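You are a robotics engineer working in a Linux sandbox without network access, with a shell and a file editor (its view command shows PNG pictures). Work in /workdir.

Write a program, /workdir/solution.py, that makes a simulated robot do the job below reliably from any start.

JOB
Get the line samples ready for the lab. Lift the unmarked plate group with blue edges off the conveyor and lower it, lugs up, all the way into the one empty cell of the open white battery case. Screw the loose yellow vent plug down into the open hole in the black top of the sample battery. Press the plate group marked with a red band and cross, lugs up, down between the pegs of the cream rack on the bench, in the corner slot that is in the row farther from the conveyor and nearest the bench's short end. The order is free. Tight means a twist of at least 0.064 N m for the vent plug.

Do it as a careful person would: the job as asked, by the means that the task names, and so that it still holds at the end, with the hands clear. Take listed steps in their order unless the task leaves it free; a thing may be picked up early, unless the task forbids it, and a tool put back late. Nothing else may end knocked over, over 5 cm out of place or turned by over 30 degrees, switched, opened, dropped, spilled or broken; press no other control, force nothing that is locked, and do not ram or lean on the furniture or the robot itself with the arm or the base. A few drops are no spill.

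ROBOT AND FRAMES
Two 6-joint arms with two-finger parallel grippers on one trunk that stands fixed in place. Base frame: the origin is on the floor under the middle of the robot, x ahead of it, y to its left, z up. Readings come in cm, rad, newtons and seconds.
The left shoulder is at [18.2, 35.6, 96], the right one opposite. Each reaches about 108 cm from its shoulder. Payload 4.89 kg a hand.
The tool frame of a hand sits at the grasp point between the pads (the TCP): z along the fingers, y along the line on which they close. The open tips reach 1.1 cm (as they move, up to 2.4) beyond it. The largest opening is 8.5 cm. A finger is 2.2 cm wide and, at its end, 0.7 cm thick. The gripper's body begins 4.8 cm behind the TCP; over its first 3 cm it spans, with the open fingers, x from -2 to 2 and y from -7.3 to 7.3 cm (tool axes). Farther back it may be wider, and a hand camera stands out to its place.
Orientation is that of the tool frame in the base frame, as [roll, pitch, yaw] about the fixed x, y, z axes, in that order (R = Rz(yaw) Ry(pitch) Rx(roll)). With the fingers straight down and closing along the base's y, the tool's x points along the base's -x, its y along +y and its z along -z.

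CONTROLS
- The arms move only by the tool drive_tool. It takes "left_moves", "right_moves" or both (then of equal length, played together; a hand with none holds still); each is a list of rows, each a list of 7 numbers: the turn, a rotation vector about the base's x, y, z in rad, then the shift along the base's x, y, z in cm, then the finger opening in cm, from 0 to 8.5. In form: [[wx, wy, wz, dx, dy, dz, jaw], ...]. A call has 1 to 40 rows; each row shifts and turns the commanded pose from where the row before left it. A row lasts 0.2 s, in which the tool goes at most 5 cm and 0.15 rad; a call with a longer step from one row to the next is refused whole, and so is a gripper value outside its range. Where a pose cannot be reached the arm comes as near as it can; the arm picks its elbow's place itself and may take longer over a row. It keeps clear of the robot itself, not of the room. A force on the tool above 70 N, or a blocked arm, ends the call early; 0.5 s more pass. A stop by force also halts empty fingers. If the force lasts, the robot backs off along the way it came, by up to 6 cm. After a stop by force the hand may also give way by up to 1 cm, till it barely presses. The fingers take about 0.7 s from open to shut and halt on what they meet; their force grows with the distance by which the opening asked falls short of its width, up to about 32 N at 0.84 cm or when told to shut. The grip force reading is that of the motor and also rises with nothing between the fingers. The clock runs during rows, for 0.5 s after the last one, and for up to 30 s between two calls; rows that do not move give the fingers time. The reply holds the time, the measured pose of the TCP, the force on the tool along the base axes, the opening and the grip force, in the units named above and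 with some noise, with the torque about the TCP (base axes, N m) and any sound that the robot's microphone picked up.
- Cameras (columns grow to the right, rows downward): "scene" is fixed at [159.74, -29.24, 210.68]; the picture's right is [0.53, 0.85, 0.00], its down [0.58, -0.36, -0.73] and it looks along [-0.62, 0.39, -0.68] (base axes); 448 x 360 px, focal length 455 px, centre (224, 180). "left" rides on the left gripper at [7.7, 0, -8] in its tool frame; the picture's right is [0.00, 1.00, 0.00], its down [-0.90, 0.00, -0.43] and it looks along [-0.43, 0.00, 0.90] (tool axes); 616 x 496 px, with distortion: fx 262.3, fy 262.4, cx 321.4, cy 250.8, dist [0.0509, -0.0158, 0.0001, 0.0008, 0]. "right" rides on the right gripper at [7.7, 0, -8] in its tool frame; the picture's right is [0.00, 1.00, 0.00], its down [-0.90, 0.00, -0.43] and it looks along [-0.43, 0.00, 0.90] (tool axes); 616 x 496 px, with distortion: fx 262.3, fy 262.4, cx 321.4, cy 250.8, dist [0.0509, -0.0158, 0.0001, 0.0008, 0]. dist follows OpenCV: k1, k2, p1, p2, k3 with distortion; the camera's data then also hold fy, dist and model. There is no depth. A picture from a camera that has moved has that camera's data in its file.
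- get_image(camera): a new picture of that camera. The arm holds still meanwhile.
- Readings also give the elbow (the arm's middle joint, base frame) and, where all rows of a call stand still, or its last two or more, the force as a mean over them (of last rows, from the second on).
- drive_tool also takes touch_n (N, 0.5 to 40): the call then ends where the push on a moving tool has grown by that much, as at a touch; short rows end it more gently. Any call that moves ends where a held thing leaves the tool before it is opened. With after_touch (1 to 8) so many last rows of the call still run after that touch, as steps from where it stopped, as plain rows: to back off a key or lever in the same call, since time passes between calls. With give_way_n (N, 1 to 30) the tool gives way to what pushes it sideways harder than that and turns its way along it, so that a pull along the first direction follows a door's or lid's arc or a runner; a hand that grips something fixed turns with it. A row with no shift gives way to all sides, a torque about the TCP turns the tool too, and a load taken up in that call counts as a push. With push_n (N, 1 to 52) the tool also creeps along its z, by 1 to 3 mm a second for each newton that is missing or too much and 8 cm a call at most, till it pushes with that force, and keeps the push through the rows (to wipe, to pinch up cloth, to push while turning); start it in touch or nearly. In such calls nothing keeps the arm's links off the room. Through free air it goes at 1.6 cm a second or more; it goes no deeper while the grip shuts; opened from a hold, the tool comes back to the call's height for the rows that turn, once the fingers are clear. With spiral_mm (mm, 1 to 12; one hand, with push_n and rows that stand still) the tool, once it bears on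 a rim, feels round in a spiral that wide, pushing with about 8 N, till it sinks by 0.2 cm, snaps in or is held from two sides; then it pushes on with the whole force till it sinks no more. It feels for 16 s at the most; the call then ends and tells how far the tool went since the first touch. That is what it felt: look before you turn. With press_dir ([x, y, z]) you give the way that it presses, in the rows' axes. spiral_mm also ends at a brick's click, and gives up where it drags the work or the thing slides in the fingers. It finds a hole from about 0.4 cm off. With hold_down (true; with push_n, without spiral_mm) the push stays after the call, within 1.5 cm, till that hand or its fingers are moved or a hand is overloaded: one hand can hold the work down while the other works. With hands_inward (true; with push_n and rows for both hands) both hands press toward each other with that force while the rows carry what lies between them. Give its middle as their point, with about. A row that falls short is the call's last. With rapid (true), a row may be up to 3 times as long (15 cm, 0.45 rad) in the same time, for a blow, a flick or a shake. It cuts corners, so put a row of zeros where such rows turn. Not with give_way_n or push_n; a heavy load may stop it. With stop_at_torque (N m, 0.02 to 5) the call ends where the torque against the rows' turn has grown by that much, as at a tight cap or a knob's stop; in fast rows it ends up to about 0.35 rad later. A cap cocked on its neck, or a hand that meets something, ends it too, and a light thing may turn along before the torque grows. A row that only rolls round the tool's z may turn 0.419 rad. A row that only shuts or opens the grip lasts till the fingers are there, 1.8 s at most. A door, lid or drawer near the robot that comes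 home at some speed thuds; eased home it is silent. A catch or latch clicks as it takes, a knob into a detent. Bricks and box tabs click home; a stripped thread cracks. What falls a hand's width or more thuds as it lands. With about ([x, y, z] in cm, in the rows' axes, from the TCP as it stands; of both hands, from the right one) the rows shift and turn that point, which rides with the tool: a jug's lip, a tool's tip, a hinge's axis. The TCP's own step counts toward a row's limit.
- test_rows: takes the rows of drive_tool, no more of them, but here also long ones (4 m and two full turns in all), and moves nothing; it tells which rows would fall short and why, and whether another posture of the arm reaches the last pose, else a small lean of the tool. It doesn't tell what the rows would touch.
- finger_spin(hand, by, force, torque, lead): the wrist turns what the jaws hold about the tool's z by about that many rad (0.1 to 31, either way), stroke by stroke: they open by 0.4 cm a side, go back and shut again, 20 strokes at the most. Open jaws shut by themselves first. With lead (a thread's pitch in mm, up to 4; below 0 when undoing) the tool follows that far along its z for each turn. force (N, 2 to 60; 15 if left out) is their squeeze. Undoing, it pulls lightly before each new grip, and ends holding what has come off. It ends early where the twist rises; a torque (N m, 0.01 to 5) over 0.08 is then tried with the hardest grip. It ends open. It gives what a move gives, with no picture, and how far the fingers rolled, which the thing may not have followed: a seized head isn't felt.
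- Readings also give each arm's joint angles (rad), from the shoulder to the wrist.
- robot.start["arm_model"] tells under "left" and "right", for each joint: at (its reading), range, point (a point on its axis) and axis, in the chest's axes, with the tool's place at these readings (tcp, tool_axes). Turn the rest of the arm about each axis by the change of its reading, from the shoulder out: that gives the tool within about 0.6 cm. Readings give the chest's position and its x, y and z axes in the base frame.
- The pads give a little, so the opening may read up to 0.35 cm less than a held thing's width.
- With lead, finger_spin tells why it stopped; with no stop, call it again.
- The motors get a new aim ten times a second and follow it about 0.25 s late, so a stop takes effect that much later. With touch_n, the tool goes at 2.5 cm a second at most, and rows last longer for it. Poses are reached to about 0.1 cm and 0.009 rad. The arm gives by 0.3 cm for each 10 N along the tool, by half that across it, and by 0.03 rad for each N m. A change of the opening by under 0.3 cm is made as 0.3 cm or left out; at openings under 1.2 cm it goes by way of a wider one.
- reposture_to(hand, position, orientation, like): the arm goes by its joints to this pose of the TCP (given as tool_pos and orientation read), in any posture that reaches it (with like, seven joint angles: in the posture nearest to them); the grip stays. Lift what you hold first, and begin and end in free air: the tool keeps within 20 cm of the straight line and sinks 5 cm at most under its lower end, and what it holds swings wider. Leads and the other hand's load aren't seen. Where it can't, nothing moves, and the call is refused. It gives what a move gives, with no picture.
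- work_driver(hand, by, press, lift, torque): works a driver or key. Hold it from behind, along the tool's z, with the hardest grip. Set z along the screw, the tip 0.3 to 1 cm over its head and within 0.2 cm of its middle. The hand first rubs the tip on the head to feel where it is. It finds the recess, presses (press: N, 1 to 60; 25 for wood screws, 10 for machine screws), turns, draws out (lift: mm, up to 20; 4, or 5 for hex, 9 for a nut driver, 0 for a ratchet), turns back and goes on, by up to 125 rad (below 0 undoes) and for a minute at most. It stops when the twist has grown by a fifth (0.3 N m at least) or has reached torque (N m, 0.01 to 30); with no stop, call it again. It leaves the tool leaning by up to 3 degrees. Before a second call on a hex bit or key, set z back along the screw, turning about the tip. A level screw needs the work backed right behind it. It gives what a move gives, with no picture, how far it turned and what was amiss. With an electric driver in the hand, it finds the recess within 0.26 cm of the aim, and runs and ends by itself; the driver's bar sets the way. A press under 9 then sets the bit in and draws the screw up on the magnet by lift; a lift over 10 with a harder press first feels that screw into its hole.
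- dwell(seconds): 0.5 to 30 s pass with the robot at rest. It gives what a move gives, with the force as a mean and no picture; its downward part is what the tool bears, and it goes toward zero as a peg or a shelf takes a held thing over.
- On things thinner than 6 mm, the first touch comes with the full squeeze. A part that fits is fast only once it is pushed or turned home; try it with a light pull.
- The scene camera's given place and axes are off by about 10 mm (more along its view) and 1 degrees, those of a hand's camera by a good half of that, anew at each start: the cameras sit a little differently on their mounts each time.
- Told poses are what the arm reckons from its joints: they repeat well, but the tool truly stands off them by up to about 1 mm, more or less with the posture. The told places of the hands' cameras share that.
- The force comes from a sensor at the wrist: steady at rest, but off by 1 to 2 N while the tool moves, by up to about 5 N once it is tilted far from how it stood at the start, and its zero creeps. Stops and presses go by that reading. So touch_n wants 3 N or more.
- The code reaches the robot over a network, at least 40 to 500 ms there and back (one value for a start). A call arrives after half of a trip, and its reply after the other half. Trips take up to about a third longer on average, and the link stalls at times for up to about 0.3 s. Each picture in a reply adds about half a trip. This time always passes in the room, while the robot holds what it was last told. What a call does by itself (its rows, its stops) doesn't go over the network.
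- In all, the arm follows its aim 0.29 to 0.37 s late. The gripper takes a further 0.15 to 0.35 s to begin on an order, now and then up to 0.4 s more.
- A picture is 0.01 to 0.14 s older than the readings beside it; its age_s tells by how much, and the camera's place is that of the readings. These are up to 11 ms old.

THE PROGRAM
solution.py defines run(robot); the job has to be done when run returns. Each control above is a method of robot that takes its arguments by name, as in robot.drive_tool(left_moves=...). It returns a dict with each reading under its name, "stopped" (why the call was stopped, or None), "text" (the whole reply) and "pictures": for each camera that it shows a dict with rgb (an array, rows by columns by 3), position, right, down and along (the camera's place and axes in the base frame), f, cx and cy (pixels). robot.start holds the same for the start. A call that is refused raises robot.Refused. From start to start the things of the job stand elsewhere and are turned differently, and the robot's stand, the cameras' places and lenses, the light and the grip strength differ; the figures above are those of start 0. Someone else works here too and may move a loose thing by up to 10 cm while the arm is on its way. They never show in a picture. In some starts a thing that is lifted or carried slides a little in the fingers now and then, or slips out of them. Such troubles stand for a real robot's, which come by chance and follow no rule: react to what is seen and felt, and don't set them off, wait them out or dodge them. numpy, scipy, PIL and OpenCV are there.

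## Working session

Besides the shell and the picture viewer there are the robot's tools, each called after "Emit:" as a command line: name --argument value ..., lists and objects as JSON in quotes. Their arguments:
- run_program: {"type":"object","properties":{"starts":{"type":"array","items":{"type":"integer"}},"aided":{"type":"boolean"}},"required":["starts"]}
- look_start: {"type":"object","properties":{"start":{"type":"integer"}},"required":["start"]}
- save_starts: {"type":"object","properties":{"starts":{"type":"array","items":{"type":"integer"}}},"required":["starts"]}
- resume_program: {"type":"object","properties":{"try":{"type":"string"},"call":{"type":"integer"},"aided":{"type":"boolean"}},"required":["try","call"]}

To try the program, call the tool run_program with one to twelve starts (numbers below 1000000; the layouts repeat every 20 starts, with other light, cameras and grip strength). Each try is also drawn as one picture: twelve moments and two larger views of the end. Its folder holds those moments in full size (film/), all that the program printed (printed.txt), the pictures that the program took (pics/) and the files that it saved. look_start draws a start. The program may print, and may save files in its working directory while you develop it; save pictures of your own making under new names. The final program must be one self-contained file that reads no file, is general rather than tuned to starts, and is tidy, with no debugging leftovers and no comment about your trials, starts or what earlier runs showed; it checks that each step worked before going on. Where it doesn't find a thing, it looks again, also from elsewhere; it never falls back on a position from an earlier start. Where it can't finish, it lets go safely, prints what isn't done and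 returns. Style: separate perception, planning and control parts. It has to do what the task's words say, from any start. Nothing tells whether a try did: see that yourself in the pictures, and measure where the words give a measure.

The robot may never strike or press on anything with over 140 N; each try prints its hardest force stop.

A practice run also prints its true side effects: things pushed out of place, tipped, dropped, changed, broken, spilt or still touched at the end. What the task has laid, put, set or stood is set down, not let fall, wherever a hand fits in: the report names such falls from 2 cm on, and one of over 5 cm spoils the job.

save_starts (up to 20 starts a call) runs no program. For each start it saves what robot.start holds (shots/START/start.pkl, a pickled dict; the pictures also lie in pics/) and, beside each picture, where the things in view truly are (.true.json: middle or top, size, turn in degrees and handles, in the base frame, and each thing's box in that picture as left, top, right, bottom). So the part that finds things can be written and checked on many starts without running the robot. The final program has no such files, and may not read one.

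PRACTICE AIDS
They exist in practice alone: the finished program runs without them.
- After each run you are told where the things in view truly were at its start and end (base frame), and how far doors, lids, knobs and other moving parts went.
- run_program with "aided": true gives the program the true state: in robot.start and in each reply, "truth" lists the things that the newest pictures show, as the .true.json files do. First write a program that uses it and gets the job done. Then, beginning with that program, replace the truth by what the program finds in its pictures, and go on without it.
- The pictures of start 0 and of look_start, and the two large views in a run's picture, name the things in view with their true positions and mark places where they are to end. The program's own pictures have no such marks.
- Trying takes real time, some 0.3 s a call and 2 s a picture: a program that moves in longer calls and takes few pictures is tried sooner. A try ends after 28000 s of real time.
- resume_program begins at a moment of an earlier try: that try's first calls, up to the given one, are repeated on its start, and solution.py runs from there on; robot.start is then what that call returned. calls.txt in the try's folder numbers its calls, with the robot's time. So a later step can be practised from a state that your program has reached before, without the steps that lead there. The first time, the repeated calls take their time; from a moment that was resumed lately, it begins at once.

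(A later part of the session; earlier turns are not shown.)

View /workdir/v/scenes0.png

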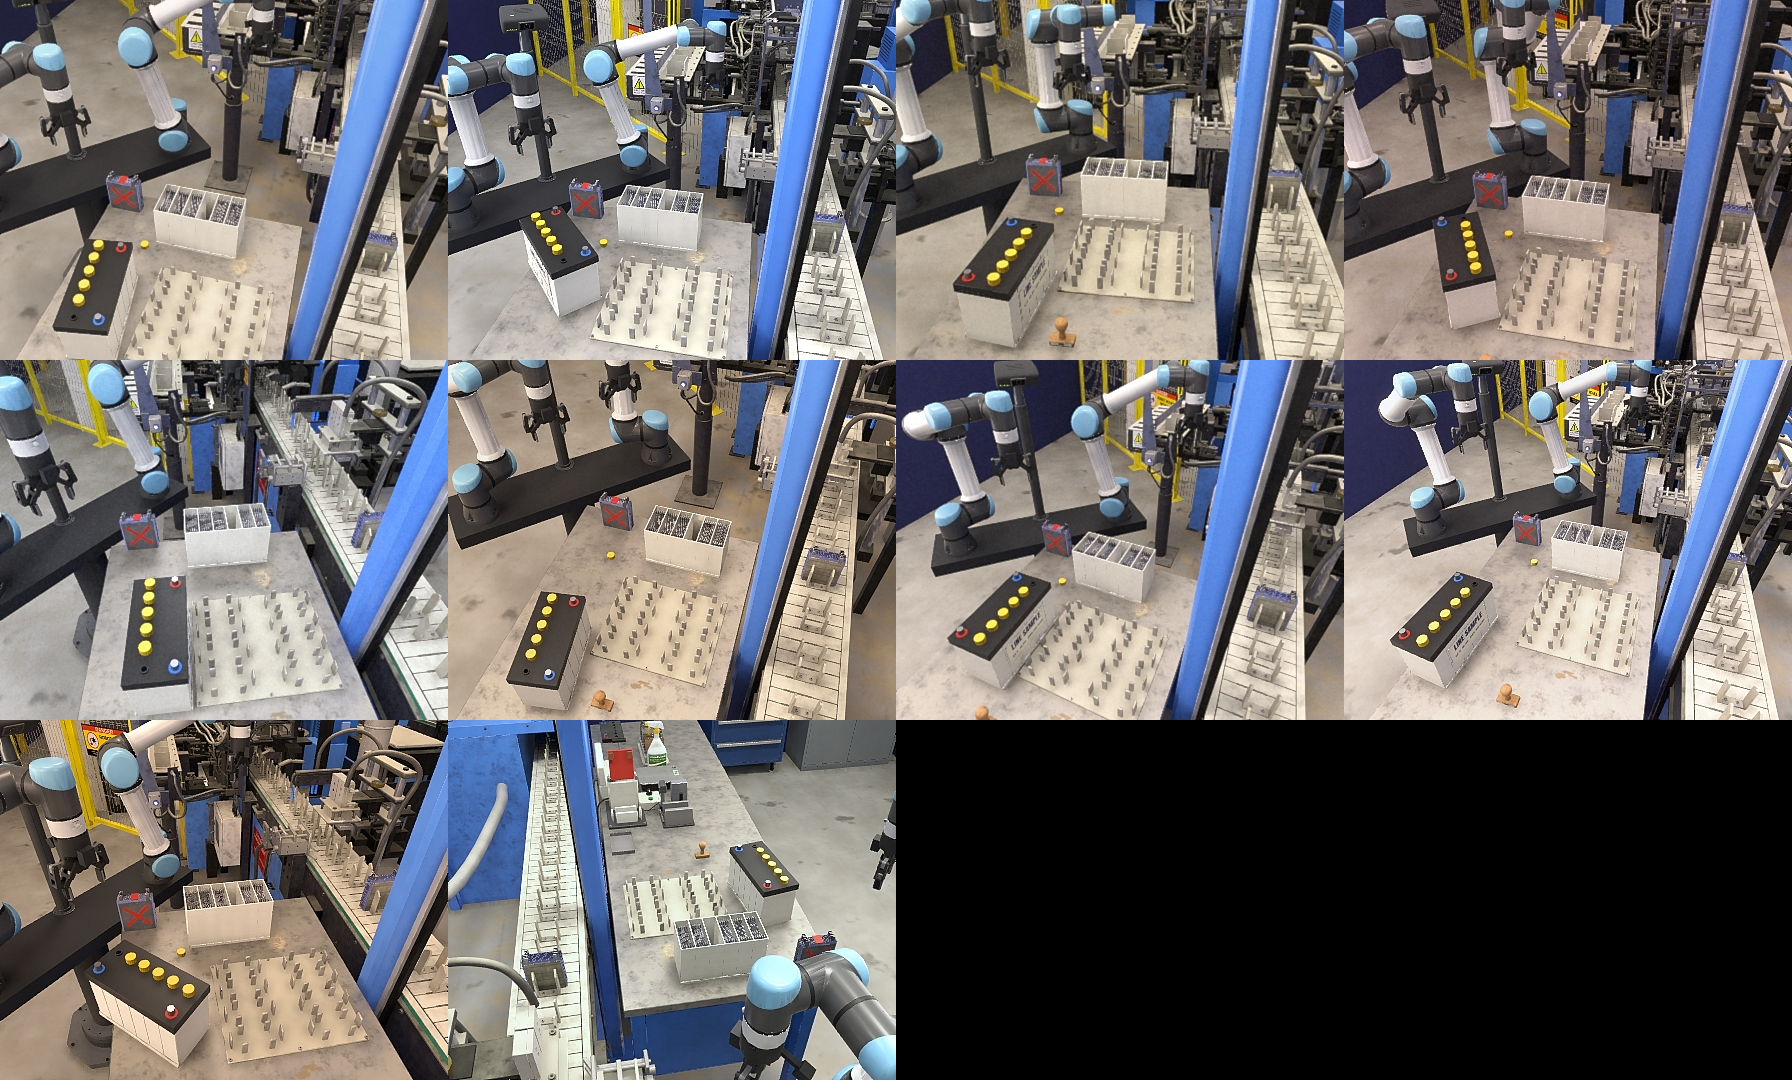

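View /workdir/v/scenes1.png

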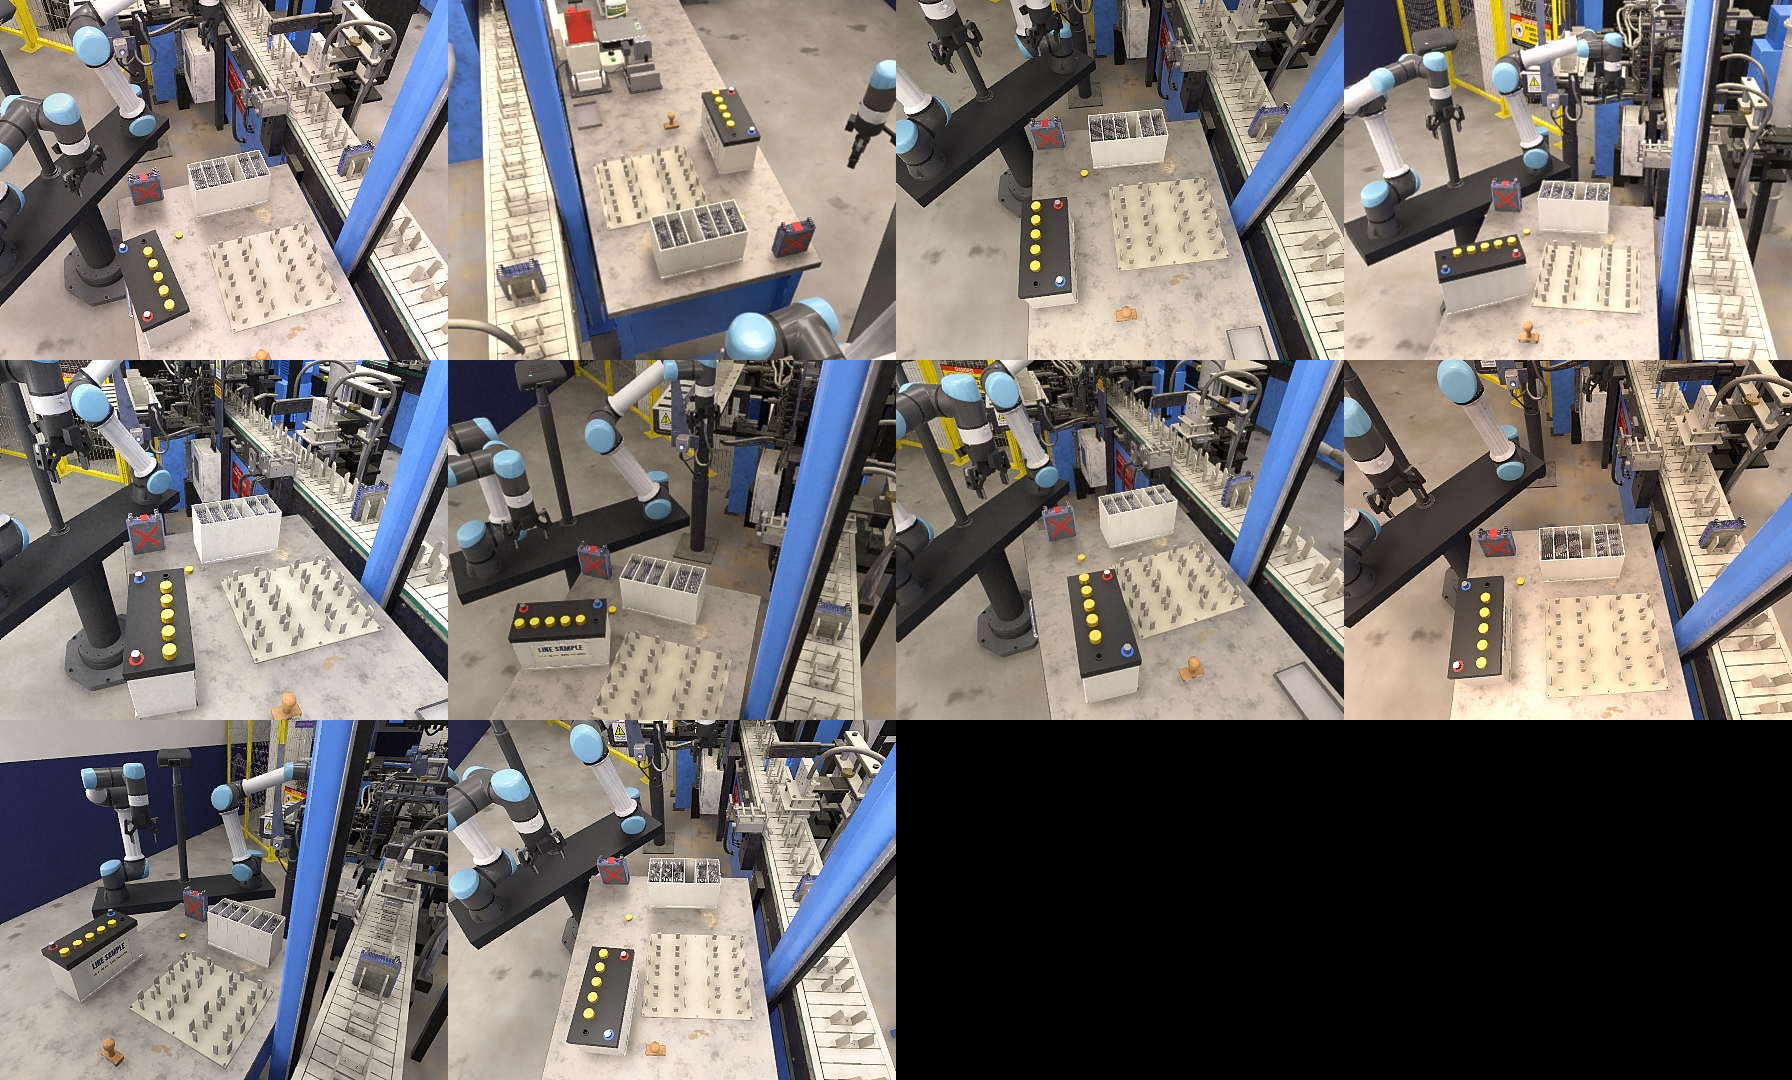

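View /workdir/v/s0.png

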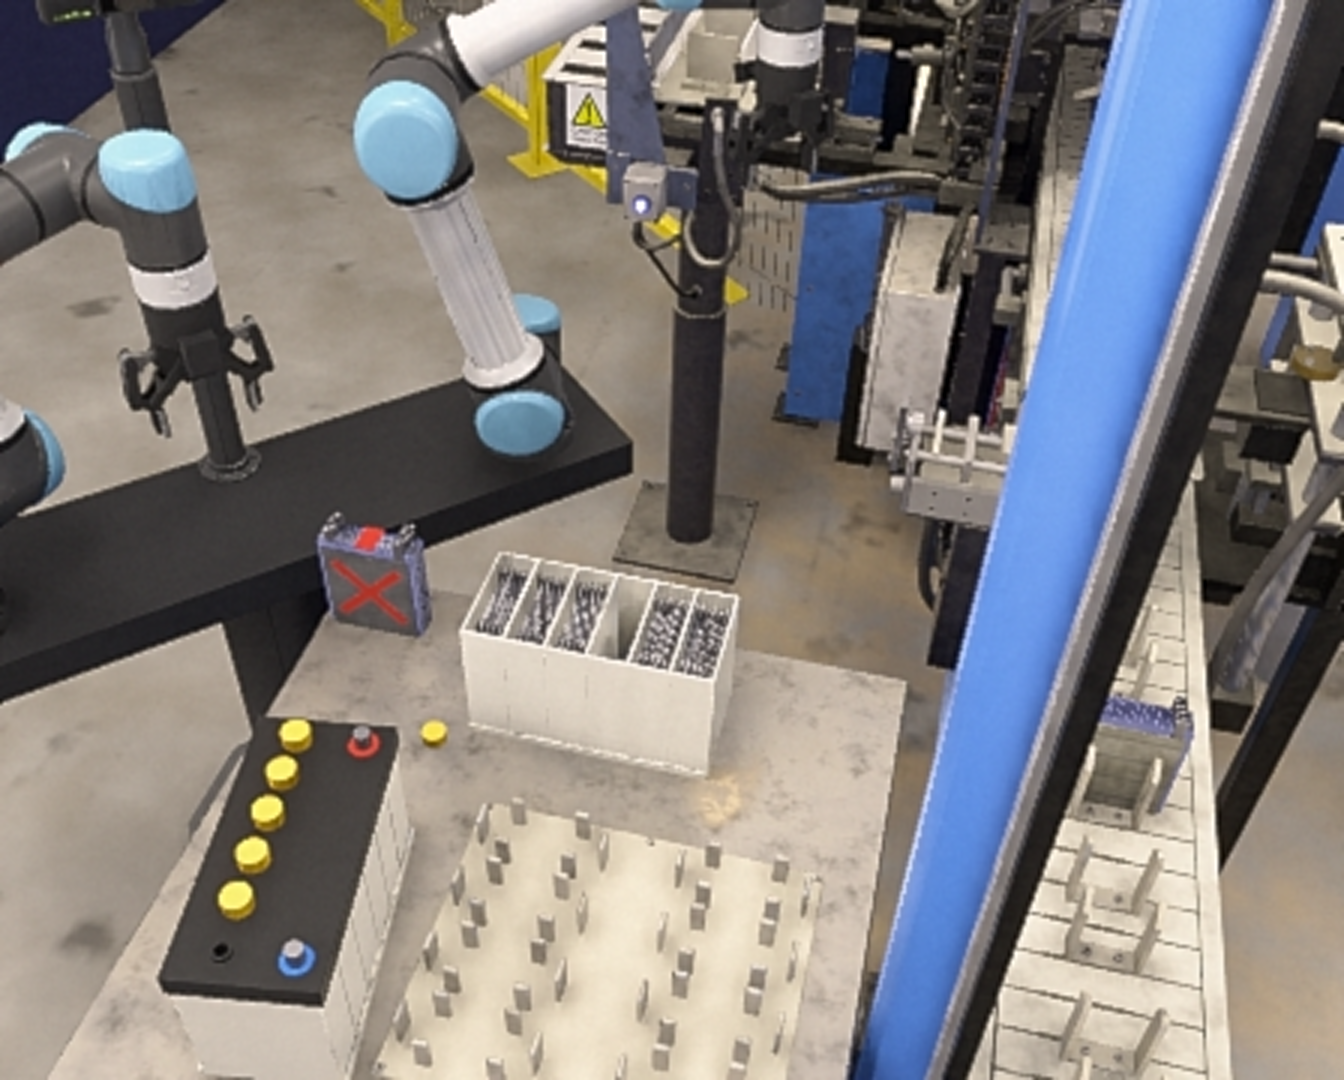

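```bash
cd /workdir; mkdir -p dev; cat > dev/kin.py <<'E'
import numpy as np
from scipy.spatial.transform import Rotation as Rot
class Arm:
    def __init__(s,m,chest=(0,0,96)):
        s.at=np.array(m['at']); s.rng=np.array(m['range']); s.pt=np.array(m['point'])+chest; s.ax=np.array(m['axis'])
        s.tcp=np.array(m['tcp'])+chest; s.R=np.array(m['tool_axes']).T
        s.idx=[i for i in range(7) if s.rng[i,1]>s.rng[i,0]]
        for i in s.idx: s.ax[i]/=np.linalg.norm(s.ax[i])
    def fk(s,q):
        R=np.eye(3); t=np.zeros(3); P=[];A=[]
        for i in s.idx:
            p=R@s.pt[i]+t; a=R@s.ax[i]; P.append(p);A.append(a)
            Q=Rot.from_rotvec(a*(q[i]-s.at[i])).as_matrix()
            R=Q@R; t=Q@(t-p)+p
        return R@s.tcp+t,R@s.R,np.array(P),np.array(A)
    def ik(s,p,R,q0,it=60):
        q=np.array(q0,float)
        for k in range(it):
            pp,RR,P,A=s.fk(q)
            e=np.r_[p-pp,30*Rot.from_matrix(R@RR.T).as_rotvec()]
            if np.linalg.norm(e)<0.01: break
            J=np.vstack([np.cross(A,pp-P).T,30*A.T])
            dq=J.T@np.linalg.solve(J@J.T+1.0*np.eye(6),e)
            dq*=min(1,0.3/np.abs(dq).max())
            q[s.idx]+=dq; q=np.clip(q,s.rng[:,0],s.rng[:,1])
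        return q,np.linalg.norm(e)
def tool(yaw,tilt):
    """fingers lean by tilt from straight down toward heading yaw (deg)"""
    return (Rot.from_euler('z',yaw,degrees=True)*Rot.from_euler('y',180-tilt,degrees=True)).as_matrix()
E
cat > dev/t1.py <<'E'
import pickle,sys,numpy as np
sys.path.insert(0,'dev')
from kin import *
np.set_printoptions(precision=2,suppress=True)
d=pickle.load(open('shots/0/start.pkl','rb'))
A=Arm(d['arm_model']['left'])
print(tool(0,0),tool(45,90))
u=np.array([1,1,0])/2**.5
for c in [(111,50.6),(107.5,61.2),(100.4,61.2)]:
  for tilt in [30,40,50,60,70,80,90]:
    out=[]
    for back in [0,3]:
      for z in [102,108,114,120]:
        q,e=A.ik(np.array([*c,z])-back*u,tool(45,tilt),A.at,200)
        out.append('%.2f/%.1f'%(q[3],e))
    print(c,tilt,out,q)
for s in range(20):
    d=pickle.load(open(f'shots/{s}/start.pkl','rb'))
    p=d['pictures']
    print(s,[ (p[c]['cx'],p[c]['cy'],p[c]['fy'],list(p[c]['dist'])) for c in ['left','right']][0], p['scene']['rgb'].shape, p['scene'].get('dist'))
E
python3 dev/t1.py
```

```text
[[-1.  0.  0.]
 [ 0.  1.  0.]
 [-0.  0. -1.]] [[ 0.   -0.71  0.71]
 [ 0.    0.71  0.71]
 [-1.    0.    0.  ]]
(111, 50.6) 30 ['0.03/42.8', '0.03/51.6', '1.89/84.2', '1.90/86.4', '0.03/37.1', '0.03/42.6', '1.95/83.7', '1.96/86.0'] [-0.12  0.55  0.    1.96 -1.15  1.88  0.59]
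(111, 50.6) 40 ['0.03/34.4', '0.03/40.3', '0.03/46.2', '0.03/54.9', '0.03/27.9', '0.03/31.8', '0.03/40.2', '0.03/47.2'] [-0.1   1.42  0.    0.03  1.23  1.98  0.55]
(111, 50.6) 50 ['0.03/26.1', '0.03/21.2', '0.03/33.5', '0.03/44.8', '0.10/20.7', '0.03/25.9', '0.03/32.1', '0.03/37.7'] [-0.08  1.36  0.    0.03  1.65  2.09  0.49]
(111, 50.6) 60 ['0.03/23.0', '0.03/29.2', '0.03/23.4', '0.03/20.2', '0.03/4.5', '0.11/20.3', '0.03/8.9', '0.03/32.4'] [-0.06  1.28  0.    0.03  2.05  2.18  0.42]
(111, 50.6) 70 ['0.03/24.6', '0.10/28.5', '0.03/4.2', '0.03/5.9', '0.03/5.6', '0.05/16.8', '0.03/16.0', '0.03/20.2'] [-0.05  1.48  0.    0.03  2.19  2.24  0.3 ]
(111, 50.6) 80 ['0.06/30.2', '0.06/31.2', '0.03/32.7', '0.03/35.2', '0.03/20.3', '0.03/2.0', '0.08/26.1', '0.07/30.6'] [-0.03  1.31  0.    0.07  2.7   2.31  0.17]
(111, 50.6) 90 ['0.03/8.0', '0.03/24.3', '0.03/28.3', '0.03/37.8', '0.03/24.3', '0.03/11.5', '0.03/19.6', '0.03/34.2'] [-0.03  1.41  0.    0.03  2.97  2.33  0.01]
(107.5, 61.2) 30 ['0.03/25.2', '0.03/40.0', '0.03/50.3', '1.96/85.1', '0.03/12.6', '0.03/24.4', '0.03/40.0', '2.02/84.7'] [-0.24  0.5   0.    2.02 -1.15  1.83  0.48]
(107.5, 61.2) 40 ['0.03/10.5', '0.03/13.5', '0.03/27.4', '0.03/42.1', '0.11/0.0', '0.03/3.4', '0.03/15.6', '0.03/30.4'] [-0.22  1.37  0.    0.03  1.42  1.92  0.44]
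(107.5, 61.2) 50 ['0.03/2.6', '0.03/1.8', '0.03/8.7', '0.03/29.1', '0.46/0.0', '0.29/0.0', '0.03/1.1', '0.03/8.8'] [-0.2   1.33  0.    0.03  1.78  2.    0.39]
(107.5, 61.2) 60 ['0.32/0.0', '0.09/0.0', '0.03/14.1', '0.03/23.5', '0.57/0.0', '0.48/0.0', '0.30/0.0', '0.03/1.3'] [-0.19  1.32  0.    0.03  2.08  2.08  0.33]
(107.5, 61.2) 70 ['0.34/0.0', '0.23/0.0', '0.03/3.0', '0.03/14.3', '0.58/0.0', '0.52/0.0', '0.41/0.0', '0.14/0.0'] [-0.17  1.21  0.    0.14  2.51  2.14  0.24]
(107.5, 61.2) 80 ['0.14/0.0', '0.03/1.8', '0.03/6.0', '0.03/2.1', '0.49/0.0', '0.46/0.0', '0.37/0.0', '0.17/0.0'] [-0.17  1.26  0.    0.17  2.79  2.18  0.12]
(107.5, 61.2) 90 ['0.03/2.6', '0.03/2.0', '0.03/20.1', '0.10/27.7', '0.21/0.0', '0.23/0.0', '0.12/0.0', '0.03/12.4'] [-0.16  1.41  0.    0.03  2.97  2.19  0.  ]
(100.4, 61.2) 30 ['0.44/0.0', '0.08/0.0', '0.03/22.9', '0.03/32.9', '0.65/0.0', '0.47/0.0', '0.03/1.3', '0.03/25.2'] [-0.26  1.16  0.    0.03  1.38  1.82  0.46]
(100.4, 61.2) 40 ['0.69/0.0', '0.55/0.0', '0.32/0.0', '0.03/19.9', '0.84/0.0', '0.73/0.0', '0.56/0.0', '0.25/0.0'] [-0.24  0.98  0.    0.25  1.85  1.91  0.44]
(100.4, 61.2) 50 ['0.83/0.0', '0.74/0.0', '0.60/0.0', '0.38/0.0', '0.96/0.0', '0.88/0.0', '0.76/0.0', '0.59/0.0'] [-0.22  0.86  0.    0.59  2.24  1.99  0.39]
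(100.4, 61.2) 60 ['0.90/0.0', '0.84/0.0', '0.74/0.0', '0.60/0.0', '1.02/0.0', '0.96/0.0', '0.88/0.0', '0.76/0.0'] [-0.2   0.83  0.    0.76  2.56  2.07  0.32]
(100.4, 61.2) 70 ['0.91/0.0', '0.87/0.0', '0.80/0.0', '0.70/0.0', '1.03/0.0', '0.99/0.0', '0.93/0.0', '0.84/0.0'] [-0.19  0.86  0.    0.84  2.85  2.13  0.23]
(100.4, 61.2) 80 ['0.86/0.0', '0.84/0.0', '0.79/0.0', '0.71/0.0', '0.98/0.0', '0.96/0.0', '0.92/0.0', '0.85/0.0'] [-0.18  0.91  0.    0.85  3.12  2.16  0.12]
(100.4, 61.2) 90 ['0.74/0.0', '0.74/0.0', '0.71/0.0', '0.65/0.0', '0.87/0.0', '0.88/0.0', '0.85/0.0', '0.80/0.0'] [-0.18  1.    0.    0.8   3.37  2.18 -0.  ]
0 (321.4, 250.8, 262.4, [np.float64(0.0509), np.float64(-0.0158), np.float64(0.0001), np.float64(0.0008), np.float64(0.0)]) (360, 448, 3) None
1 (321.4, 250.8, 262.4, [np.float64(0.0509), np.float64(-0.0158), np.float64(0.0001), np.float64(0.0008), np.float64(0.0)]) (360, 448, 3) None
2 (321.4, 250.8, 262.4, [np.float64(0.0509), np.float64(-0.0158), np.float64(0.0001), np.float64(0.0008), np.float64(0.0)]) (360, 448, 3) None
3 (321.4, 250.8, 262.4, [np.float64(0.0509), np.float64(-0.0158), np.float64(0.0001), np.float64(0.0008), np.float64(0.0)]) (360, 448, 3) None
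4 (321.4, 250.8, 262.4, [np.float64(0.0509), np.float64(-0.0158), np.float64(0.0001), np.float64(0.0008), np.float64(0.0)]) (360, 448, 3) None
5 (321.4, 250.8, 262.4, [np.float64(0.0509), np.float64(-0.0158), np.float64(0.0001), np.float64(0.0008), np.float64(0.0)]) (360, 448, 3) None
6 (321.4, 250.8, 262.4, [np.float64(0.0509), np.float64(-0.0158), np.float64(0.0001), np.float64(0.0008), np.float64(0.0)]) (360, 448, 3) None
7 (321.4, 250.8, 262.4, [np.float64(0.0509), np.float64(-0.0158), np.float64(0.0001), np.float64(0.0008), np.float64(0.0)]) (360, 448, 3) None
8 (321.4, 250.8, 262.4, [np.float64(0.0509), np.float64(-0.0158), np.float64(0.0001), np.float64(0.0008), np.float64(0.0)]) (360, 448, 3) None
9 (321.4, 250.8, 262.4, [np.float64(0.0509), np.float64(-0.0158), np.float64(0.0001), np.float64(0.0008), np.float64(0.0)]) (360, 448, 3) None
10 (321.4, 250.8, 262.4, [np.float64(0.0509), np.float64(-0.0158), np.float64(0.0001), np.float64(0.0008), np.float64(0.0)]) (360, 448, 3) None
11 (321.4, 250.8, 262.4, [np.float64(0.0509), np.float64(-0.0158), np.float64(0.0001), np.float64(0.0008), np.float64(0.0)]) (360, 448, 3) None
12 (321.4, 250.8, 262.4, [np.float64(0.0509), np.float64(-0.0158), np.float64(0.0001), np.float64(0.0008), np.float64(0.0)]) (360, 448, 3) None
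13 (321.4, 250.8, 262.4, [np.float64(0.0509), np.float64(-0.0158), np.float64(0.0001), np.float64(0.0008), np.float64(0.0)]) (360, 448, 3) None
14 (321.4, 250.8, 262.4, [np.float64(0.0509), np.float64(-0.0158), np.float64(0.0001), np.float64(0.0008), np.float64(0.0)]) (360, 448, 3) None
15 (321.4, 250.8, 262.4, [np.float64(0.0509), np.float64(-0.0158), np.float64(0.0001), np.float64(0.0008), np.float64(0.0)]) (360, 448, 3) None
16 (321.4, 250.8, 262.4, [np.float64(0.0509), np.float64(-0.0158), np.float64(0.0001), np.float64(0.0008), np.float64(0.0)]) (360, 448, 3) None
17 (321.4, 250.8, 262.4, [np.float64(0.0509), np.float64(-0.0158), np.float64(0.0001), np.float64(0.0008), np.float64(0.0)]) (360, 448, 3) None
18 (321.4, 250.8, 262.4, [np.float64(0.0509), np.float64(-0.0158), np.float64(0.0001), np.float64(0.0008), np.float64(0.0)]) (360, 448, 3) None
19 (321.4, 250.8, 262.4, [np.float64(0.0509), np.float64(-0.0158), np.float64(0.0001), np.float64(0.0008), np.float64(0.0)]) (360, 448, 3) None
```

```bash
cd /workdir; cat > dev/base.py <<'E'
import pickle, time
import numpy as np
from scipy.spatial.transform import Rotation as Rot
np.set_printoptions(precision=2,suppress=True,linewidth=200)
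def tool(yaw,tilt=0,roll=0):
    return (Rot.from_euler('z',yaw,degrees=True)*Rot.from_euler('y',180-tilt,degrees=True)*Rot.from_euler('z',roll,degrees=True)).as_matrix()
U=np.array([1,1,0])/2**.5; V=np.array([-1,1,0])/2**.5; Z=np.array([0,0,1.])
class H:
    def __init__(s,robot):
        s.r=robot; s.st=robot.start; s.jaw={'left':8.5,'right':8.5}; s.shots=[]
    def pose(s,h):
        return np.array(s.st[h+'_tool_pos']),Rot.from_euler('xyz',s.st[h+'_orientation']).as_matrix()
    def rows(s,h,p,R,jaw,step=4.5):
        p0,R0=s.pose(h)
        if R is None: R=R0
        w=Rot.from_matrix(R@R0.T).as_rotvec(); d=np.array(p)-p0
        n=int(max(1,np.ceil(np.linalg.norm(d)/step),np.ceil(np.linalg.norm(w)/0.14)))
        return [[*map(float,w/n),*map(float,d/n),jaw]]*n
    def drive(s,h,rows,**k):
        s.st=s.r.drive_tool(**{h+'_moves':rows},**k)
        return s.st
    def go(s,h,p,R=None,jaw=None,step=4.5,**k):
        if jaw is not None: s.jaw[h]=jaw
        rows=s.rows(h,p,R,s.jaw[h],step)
        for i in range(0,len(rows),40):
            s.drive(h,rows[i:i+40],**k)
            if s.st['stopped']: break
        s.show(h,p)
        return s.st
    def grip(s,h,jaw,n=3):
        s.jaw[h]=jaw; s.drive(h,[[0,0,0,0,0,0,jaw]]*n); s.show(h)
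    def show(s,h,p=None):
        t=s.st
        print('t%.1f'%t['clock'],h,'pos',t[h+'_tool_pos'],'err',None if p is None else np.array(t[h+'_tool_pos'])-p,'F',t[h+'_contact_force'],'T',t[h+'_ft_torque'],'gap',t[h+'_finger_gap'],t[h+'_gripper_force'],'stop',t['stopped'],list(t.get('pictures',{})))
    def pic(s,c,name=''):
        r=s.r.get_image(camera=c)
        s.shots.append((name,c,{k:v for k,v in r.items()}))
        return r
    def save(s):
        pickle.dump(s.shots,open('shots.pkl','wb'))
def find(truth,name):
    return [t for t in truth if t['name']==name]
E
cat > dev/e1.py <<'E'
def run(robot):
    h=H(robot)
    print(robot.start.keys()); tr=robot.start['truth']; print(tr)
    tr=tr['things'] if isinstance(tr,dict) else tr
    slot=np.array(find(tr,'fourth rack slot')[0]['top']); o=slot*[1,1,0]
    P=lambda x,y,z:o+x*U+y*V+z*Z
    h.go('left',[45,45,135],tool(0,0)); print(h.st['text'])
    h.go('left',[60,45,135],tool(20,50)); r=h.pic('left'); print(r.keys(), r['text'])
    h.go('left',[66,45,130],tool(45,60)); h.pic('left')
    h.go('left',[66,35,130],tool(0,70)); h.pic('left')
    h.go('right',P(-18,0,128),tool(0,0)); h.pic('right')
    h.go('right',P(-5,-8,112),tool(-45,-20)); h.pic('right')
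    h.go('right',P(-5,20,120),tool(45,-15)); h.pic('right')
    h.go('right',P(-28,24,118),tool(45,-15)); h.pic('right')
    h.pic('scene')
    h.save()
E
cat dev/base.py dev/e1.py > solution.py
```

```text
(no output)
```

Emit:
run_program --starts '[0]' --aided true

```text
start 0: the program ran to its end; ended at 15 s after 16 calls; force stops 0; side effects: none; picture: runs/002_start0/film.png
truly, at the start (base frame, cm): plate group middle [107.5, 61.2, 99.5], turned 45.0 degrees; dry sample battery middle [80.9, -18.7, 99.6], turned 54.0 degrees; red-crossed plate group middle [42.5, 4.3, 97.5], turned 45.0 degrees; fourth rack slot top [82.7, 5.7, 90.8], turned 45.0 degrees; vent plug middle [70.4, -13.8, 108.2], turned 54.0 degrees; vent plug middle [74.1, -16.5, 108.2], turned 54.0 degrees; white plate group middle [60.7, 12.6, 97.9], turned 135.0 degrees; vent plug middle [62.9, 2.1, 90.8], turned 45.0 degrees; vent plug middle [77.8, -19.1, 108.2], turned 54.0 degrees; white plate group middle [63.9, 15.8, 97.9], turned 135.0 degrees
truly, at the end (base frame, cm): plate group middle [107.5, 61.2, 99.5], turned 45.0 degrees; dry sample battery middle [80.9, -18.7, 99.6], turned 54.0 degrees; red-crossed plate group middle [42.5, 4.3, 97.5], turned 45.0 degrees; fourth rack slot top [82.7, 5.7, 90.8], turned 45.0 degrees; white plate group middle [60.7, 12.6, 97.9], turned 135.0 degrees; white plate group middle [63.9, 15.8, 97.9], turned 135.0 degrees; vent plug middle [70.4, -13.8, 108.2], turned 54.0 degrees; vent plug middle [62.9, 2.1, 90.8], turned 45.0 degrees; white plate group middle [67.1, 19.0, 97.9], turned 135.0 degrees; white plate group middle [73.5, 25.4, 97.9], turned 135.0 degrees; white plate group middle [76.7, 28.6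, 97.9], turned 135.0 degrees; vent plug middle [74.1, -16.5, 108.2], turned 54.0 degrees; empty battery case middle [68.7, 20.6, 98.0], turned 135.0 degrees; vent plug middle [77.8, -19.1, 108.2], turned 54.0 degrees; vent plug middle [81.5, -21.8, 108.2], turned 54.0 degrees
': [2.7, 2.7, 1.6], 'yaw': 54.0, 'tilt': 0, 'foot_top_z': [107.4, 109.0]}, {'name': 'white plate group', 'centre': [60.7, 12.6, 97.9], 'size': [11.8, 3.8, 15.1], 'yaw': 135.0, 'tilt': 0, 'foot_top_z': [90.4, 105.5]}, {'name': 'vent plug', 'centre': [62.9, 2.1, 90.8], 'size': [2.7, 2.7, 1.6], 'yaw': 45.0, 'tilt': 0, 'foot_top_z': [90.0, 91.6]}, {'name': 'vent plug', 'centre': [77.8, -19.1, 108.2], 'size': [2.7, 2.7, 1.6], 'yaw': 54.0, 'tilt': 0, 'foot_top_z': [107.4, 109.0]}, {'name': 'white plate group', 'centre': [63.9, 15.8, 97.9], 'size': [11.8, 3.8, 15.1], 'yaw': 135.0, 'tilt': 0, 'foot_top_z': [90.4, 105.5]}]
t1.9 left pos [44.95, 44.97, 134.97] err [-0.05 -0.03 -0.03] F [0.3, -0.1, -0.2] T [-0.01, 0.06, 0.0] gap 8.53 0.1 stop None []
clock: 1.9
left_tool_pos: [44.95, 44.97, 134.97]
left_orientation: [3.138, -0.002, -3.141]
left_contact_force: [0.3, -0.1, -0.2]
left_ft_torque: [-0.01, 0.06, 0.0]
left_finger_gap: 8.53
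left_gripper_force: 0.1
left_joint angles: [-0.424, -0.148, 0.0, 1.148, 1.0, 1.576, -0.422]
left_elbow: [0.62, 38.8, 138.02]
right_tool_pos: [37.8, -8.96, 123.52]
right_orientation: [-3.14, 0.003, 3.141]
right_contact_force: [0.6, 0.5, 0.6]
right_ft_torque: [-0.06, 0.11, 0.01]
right_finger_gap: 8.53
right_gripper_force: 0.1
right_joint angles: [0.51, -0.099, 0.0, 1.428, 1.33, 1.573, 0.51]
right_elbow: [2.01, -43.4, 138.31]
left joints allow a turn about the tool's z of: [2.618, -3.491]
chest position: [0.0, -0.0, 96.0]
chest axes: [[1.0, -0.0001, 0.0], [0.0001, 1.0, 0.0], [0.0, 0.0, 1.0]]
t4.0 left pos [60.05, 45.02, 135.03] err [0.05 0.02 0.03] F [0.3, -0.7, -0.5] T [0.07, -0.02, 0.13] gap 8.53 0.0 stop None []
dict_keys(['stopped', 'text', 'taken', 'truth', 'pictures']) taken
t5.7 left pos [65.97, 44.98, 130.05] err [-0.03 -0.02  0.05] F [0.9, -0.1, 1.0] T [-0.06, 0.19, 0.12] gap 8.53 0.0 stop None []
t7.7 left pos [66.05, 34.98, 129.95] err [ 0.05 -0.02 -0.05] F [0.6, -1.0, -0.5] T [0.07, -0.03, 0.17] gap 8.53 0.0 stop None []
t10.4 right pos [67.91, -7.21, 127.65] err [-2.06 -0.18 -0.35] F [0.7, 0.3, 1.3] T [-0.05, 0.1, 0.0] gap 8.53 0.1 stop None []
t11.4 right pos [68.58, -7.1, 126.71] err [-16.24  -3.61  14.71] F [0.6, -0.2, -0.4] T [0.02, 0.08, 0.0] gap 8.53 0.1 stop None []
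t12.5 right pos [68.21, -6.06, 126.24] err [  3.19 -22.37   6.24] F [0.8, -1.0, 0.3] T [0.14, 0.13, 0.01] gap 8.53 0.1 stop None []
t14.7 right pos [45.94, 2.79, 118.05] err [ 0.01 -0.08  0.05] F [1.0, 0.1, -0.2] T [0.0, 0.14, -0.01] gap 8.53 0.0 stop None []
```

```bash
cd /workdir; ls -R runs/002_start0 | head -60; cat runs/002_start0/calls.txt; head -c 1500 runs/002_start0/printed.txt
```

```text
runs/002_start0:
calls.txt
film
film.png
pics
printed.txt
shots.pkl
solution.py

runs/002_start0/film:
00_0s.png
01_0s.png
02_6s.png
03_6s.png
04_6s.png
05_11s.png
06_11s.png
07_15s.png
08_15s.png
09_15s.png
10_15s.png
11_15s.png

runs/002_start0/pics:
000_left.json
000_left.png
000_right.json
000_right.png
000_scene.json
000_scene.png
003_left.json
003_left.png
006_left.json
006_left.png
008_left.json
008_left.png
010_right.json
010_right.png
013_right.json
013_right.png
015_right.json
015_right.png
017_right.json
017_right.png
018_scene.json
018_scene.png
1 1.9 s drive_tool
2 4.0 s drive_tool
3 4.1 s get_image
4 5.7 s drive_tool
5 5.8 s get_image
6 7.7 s drive_tool
7 7.8 s get_image
8 10.4 s drive_tool
9 10.5 s get_image
10 11.4 s drive_tool
11 11.5 s get_image
12 12.5 s drive_tool
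13 12.7 s get_image
14 14.7 s drive_tool
15 14.8 s get_image
16 14.9 s get_image
dict_keys(['stopped', 'text', 'clock', 'left_tool_pos', 'left_orientation', 'left_contact_force', 'left_ft_torque', 'left_finger_gap', 'left_gripper_force', 'left_joint angles', 'left_elbow', 'right_tool_pos', 'right_orientation', 'right_contact_force', 'right_ft_torque', 'right_finger_gap', 'right_gripper_force', 'right_joint angles', 'right_elbow', 'chest position', 'chest axes', 'truth', 'pictures', 'arm_model'])
[{'name': 'plate group', 'centre': [107.5, 61.2, 99.5], 'size': [11.8, 3.8, 15.1], 'yaw': 45.0, 'tilt': 0, 'foot_top_z': [92.0, 107.1]}, {'name': 'dry sample battery', 'centre': [80.9, -18.7, 99.6], 'size': [13.7, 28.4, 19.3], 'yaw': 54.0, 'tilt': 0, 'foot_top_z': [90.0, 109.3]}, {'name': 'red-crossed plate group', 'centre': [42.5, 4.3, 97.5], 'size': [11.8, 3.8, 15.1], 'yaw': 45.0, 'tilt': 0, 'foot_top_z': [90.0, 105.1]}, {'name': 'fourth rack slot', 'top': [82.7, 5.7, 90.8], 'size': [12.4, 4.3], 'yaw': 45.0}, {'name': 'vent plug', 'centre': [70.4, -13.8, 108.2], 'size': [2.7, 2.7, 1.6], 'yaw': 54.0, 'tilt': 0, 'foot_top_z': [107.4, 109.0]}, {'name': 'vent plug', 'centre': [74.1, -16.5, 108.2], 'size': [2.7, 2.7, 1.6], 'yaw': 54.0, 'tilt': 0, 'foot_top_z': [107.4, 109.0]}, {'name': 'white plate group', 'centre': [60.7, 12.6, 97.9], 'size': [11.8, 3.8, 15.1], 'yaw': 135.0, 'tilt': 0, 'foot_top_z': [90.4, 105.5]}, {'name': 'vent plug', 'centre': [62.9, 2.1, 90.8], 'size': [2.7, 2.7, 1.6], 'yaw': 45.0, 'tilt': 0, 'foot_top_z': [90.0, 91.6]}, {'name': 'vent plug', 'c
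```

```bash
cd /workdir; cat > dev/mont.py <<'E'
import sys,cv2,numpy as np
# usage: mont.py out cols scale files...
out,cols,sc=sys.argv[1],int(sys.argv[2]),float(sys.argv[3]); ims=[]
for f in sys.argv[4:]:
    crop=None
    if ':' in f: f,c=f.split(':'); crop=list(map(int,c.split(',')))
    im=cv2.imread(f)
    if crop: im=im[crop[1]:crop[3],crop[0]:crop[2]]
    im=cv2.resize(im,None,fx=sc,fy=sc,interpolation=cv2.INTER_CUBIC if sc>=1 else cv2.INTER_AREA)
    cv2.putText(im,f.split('/')[-1][:-4],(4,14),0,0.45,(0,255,0),1); ims.append(im)
H=max(i.shape[0] for i in ims);W=max(i.shape[1] for i in ims)
ims=[np.pad(i,((0,H-i.shape[0]),(0,W-i.shape[1]),(0,0))) for i in ims]
while len(ims)%cols: ims.append(ims[0]*0)
cv2.imwrite(out,np.vstack([np.hstack(ims[i:i+cols]) for i in range(0,len(ims),cols)]))
E
p=runs/002_start0/pics; python3 dev/mont.py v/a.png 3 1 $p/003_left.png $p/006_left.png $p/008_left.png $p/010_right.png $p/015_right.png $p/017_right.png
```

```text
(no output)
```

View /workdir/v/a.png

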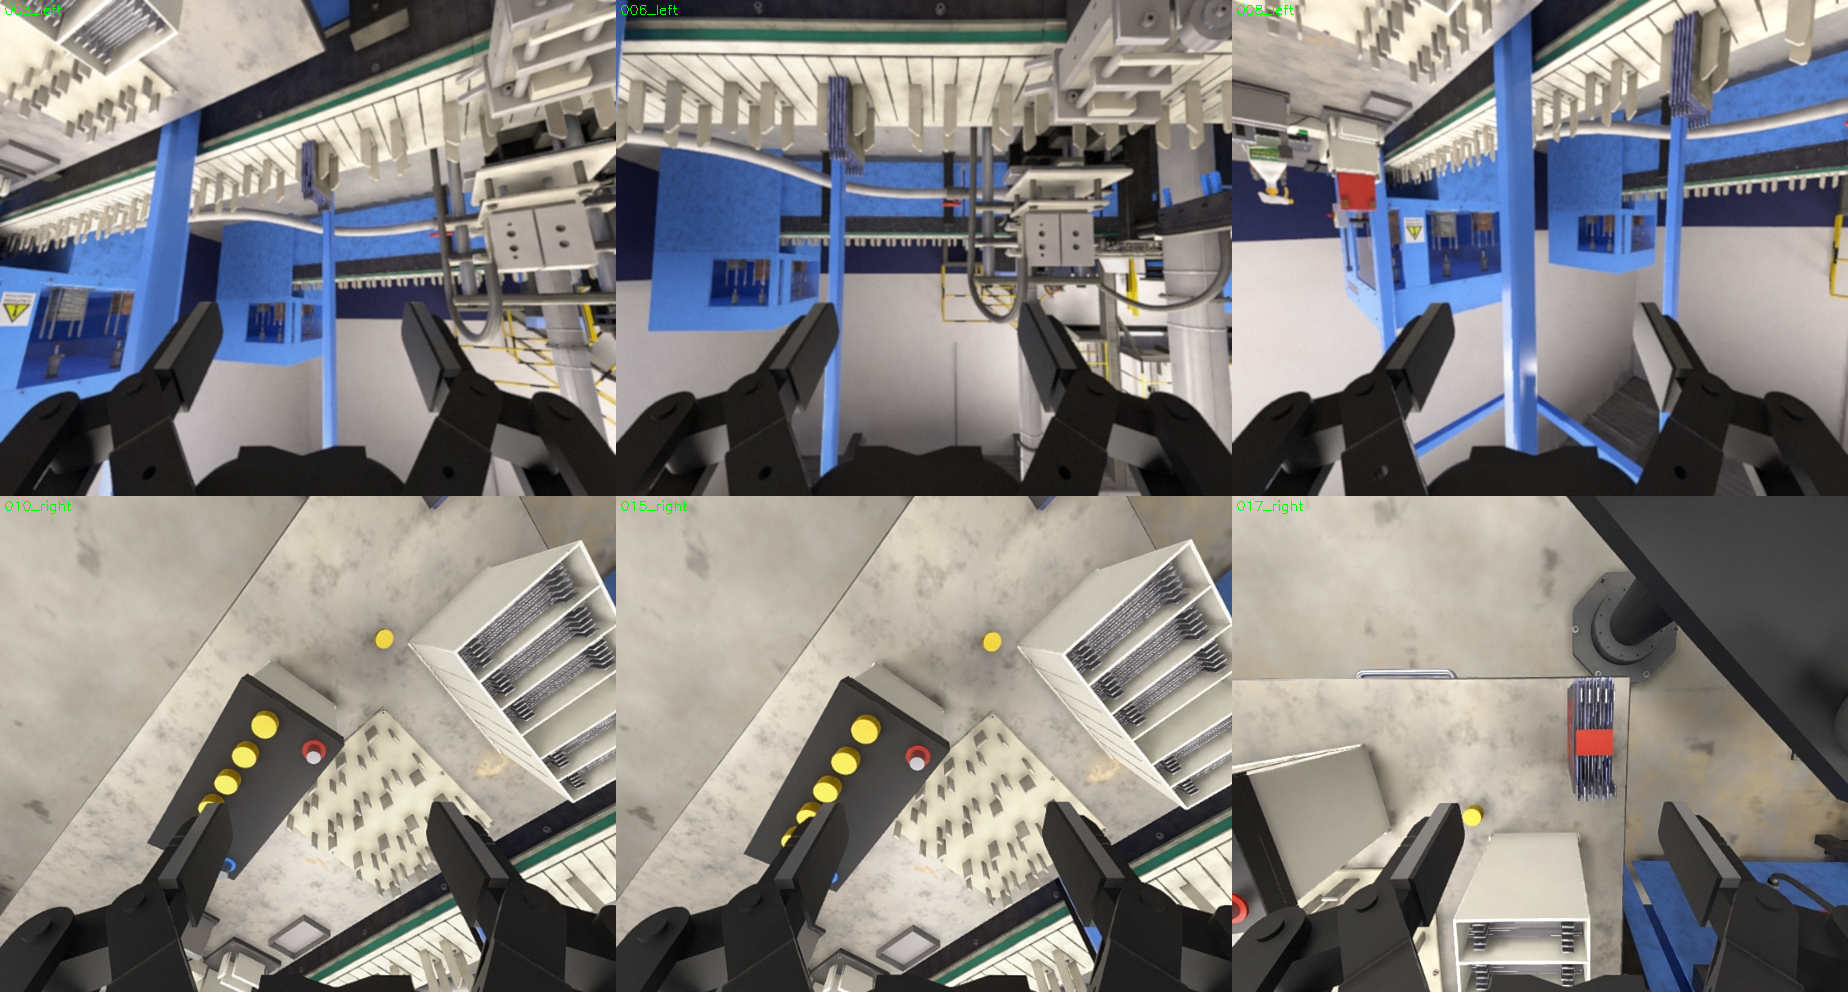

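View /workdir/runs/002_start0/film.png

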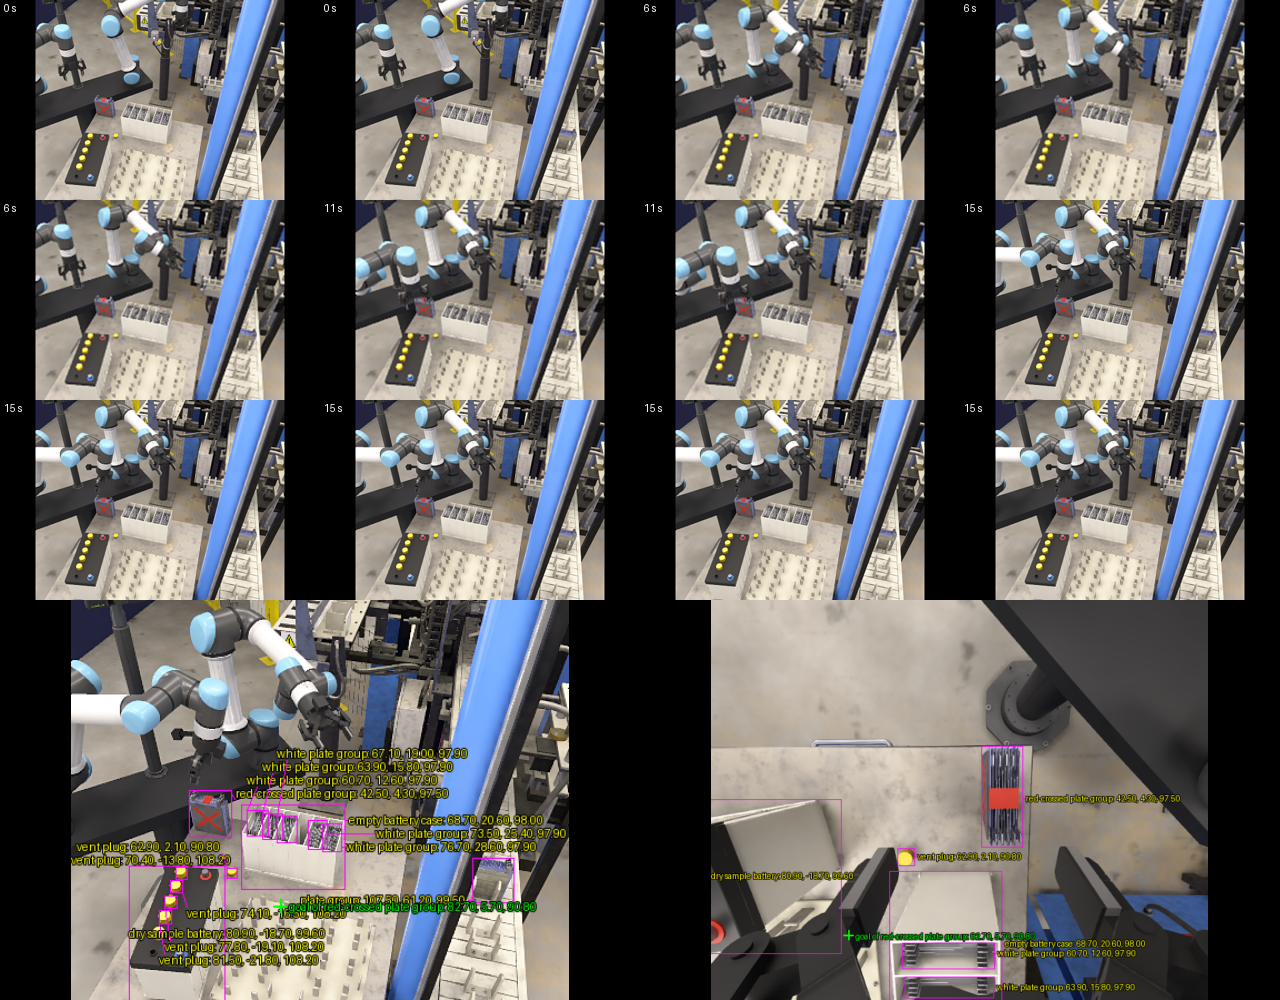

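```bash
cd /workdir; cat > dev/t2.py <<'E'
import pickle,sys,numpy as np
sys.path.insert(0,'dev')
from kin import *
np.set_printoptions(precision=3,suppress=True,linewidth=160)
for s in (0,5):
  d=pickle.load(open(f'shots/{s}/start.pkl','rb'))
  for h in ('left','right'):
    A=Arm(d['arm_model'][h])
    p,R,P,X=A.fk(np.zeros(7))
    print(h,'tcp',p,'\nR',R,'\nP',P,'\nA',X)
E
python3 dev/t2.py | head -36
```

```text
left tcp [ 15.992   4.387 177.698] 
R [[-1. -0. -0.]
 [ 0.  0. -1.]
 [ 0. -1. -0.]] 
P [[  6.     42.     96.   ]
 [  6.003  28.201  96.   ]
 [  5.996  41.302 138.504]
 [  5.997  41.302 177.707]
 [  5.994  28.595 177.707]
 [ 15.993  18.587 177.703]] 
A [[ 0.  0. -1.]
 [ 0.  1.  0.]
 [ 0.  1. -0.]
 [-0. -1. -0.]
 [ 1. -0.  0.]
 [ 0.  1.  0.]]
right tcp [ 15.996  -4.403 177.697] 
R [[-1.  0. -0.]
 [-0.  0.  1.]
 [ 0.  1. -0.]] 
P [[  6.    -42.     96.   ]
 [  5.998 -28.203  96.   ]
 [  6.001 -41.3   138.499]
 [  6.004 -41.299 177.695]
 [  6.006 -28.603 177.695]
 [ 16.005 -18.604 177.695]] 
A [[ 0.  0.  1.]
 [-0.  1.  0.]
 [-0.  1.  0.]
 [ 0. -1.  0.]
 [-1. -0.  0.]
 [-0.  1. -0.]]
left tcp [ 16.015   4.398 177.685] 
R [[-1. -0.  0.]
 [-0.  0. -1.]
 [ 0. -1. -0.]] 
```

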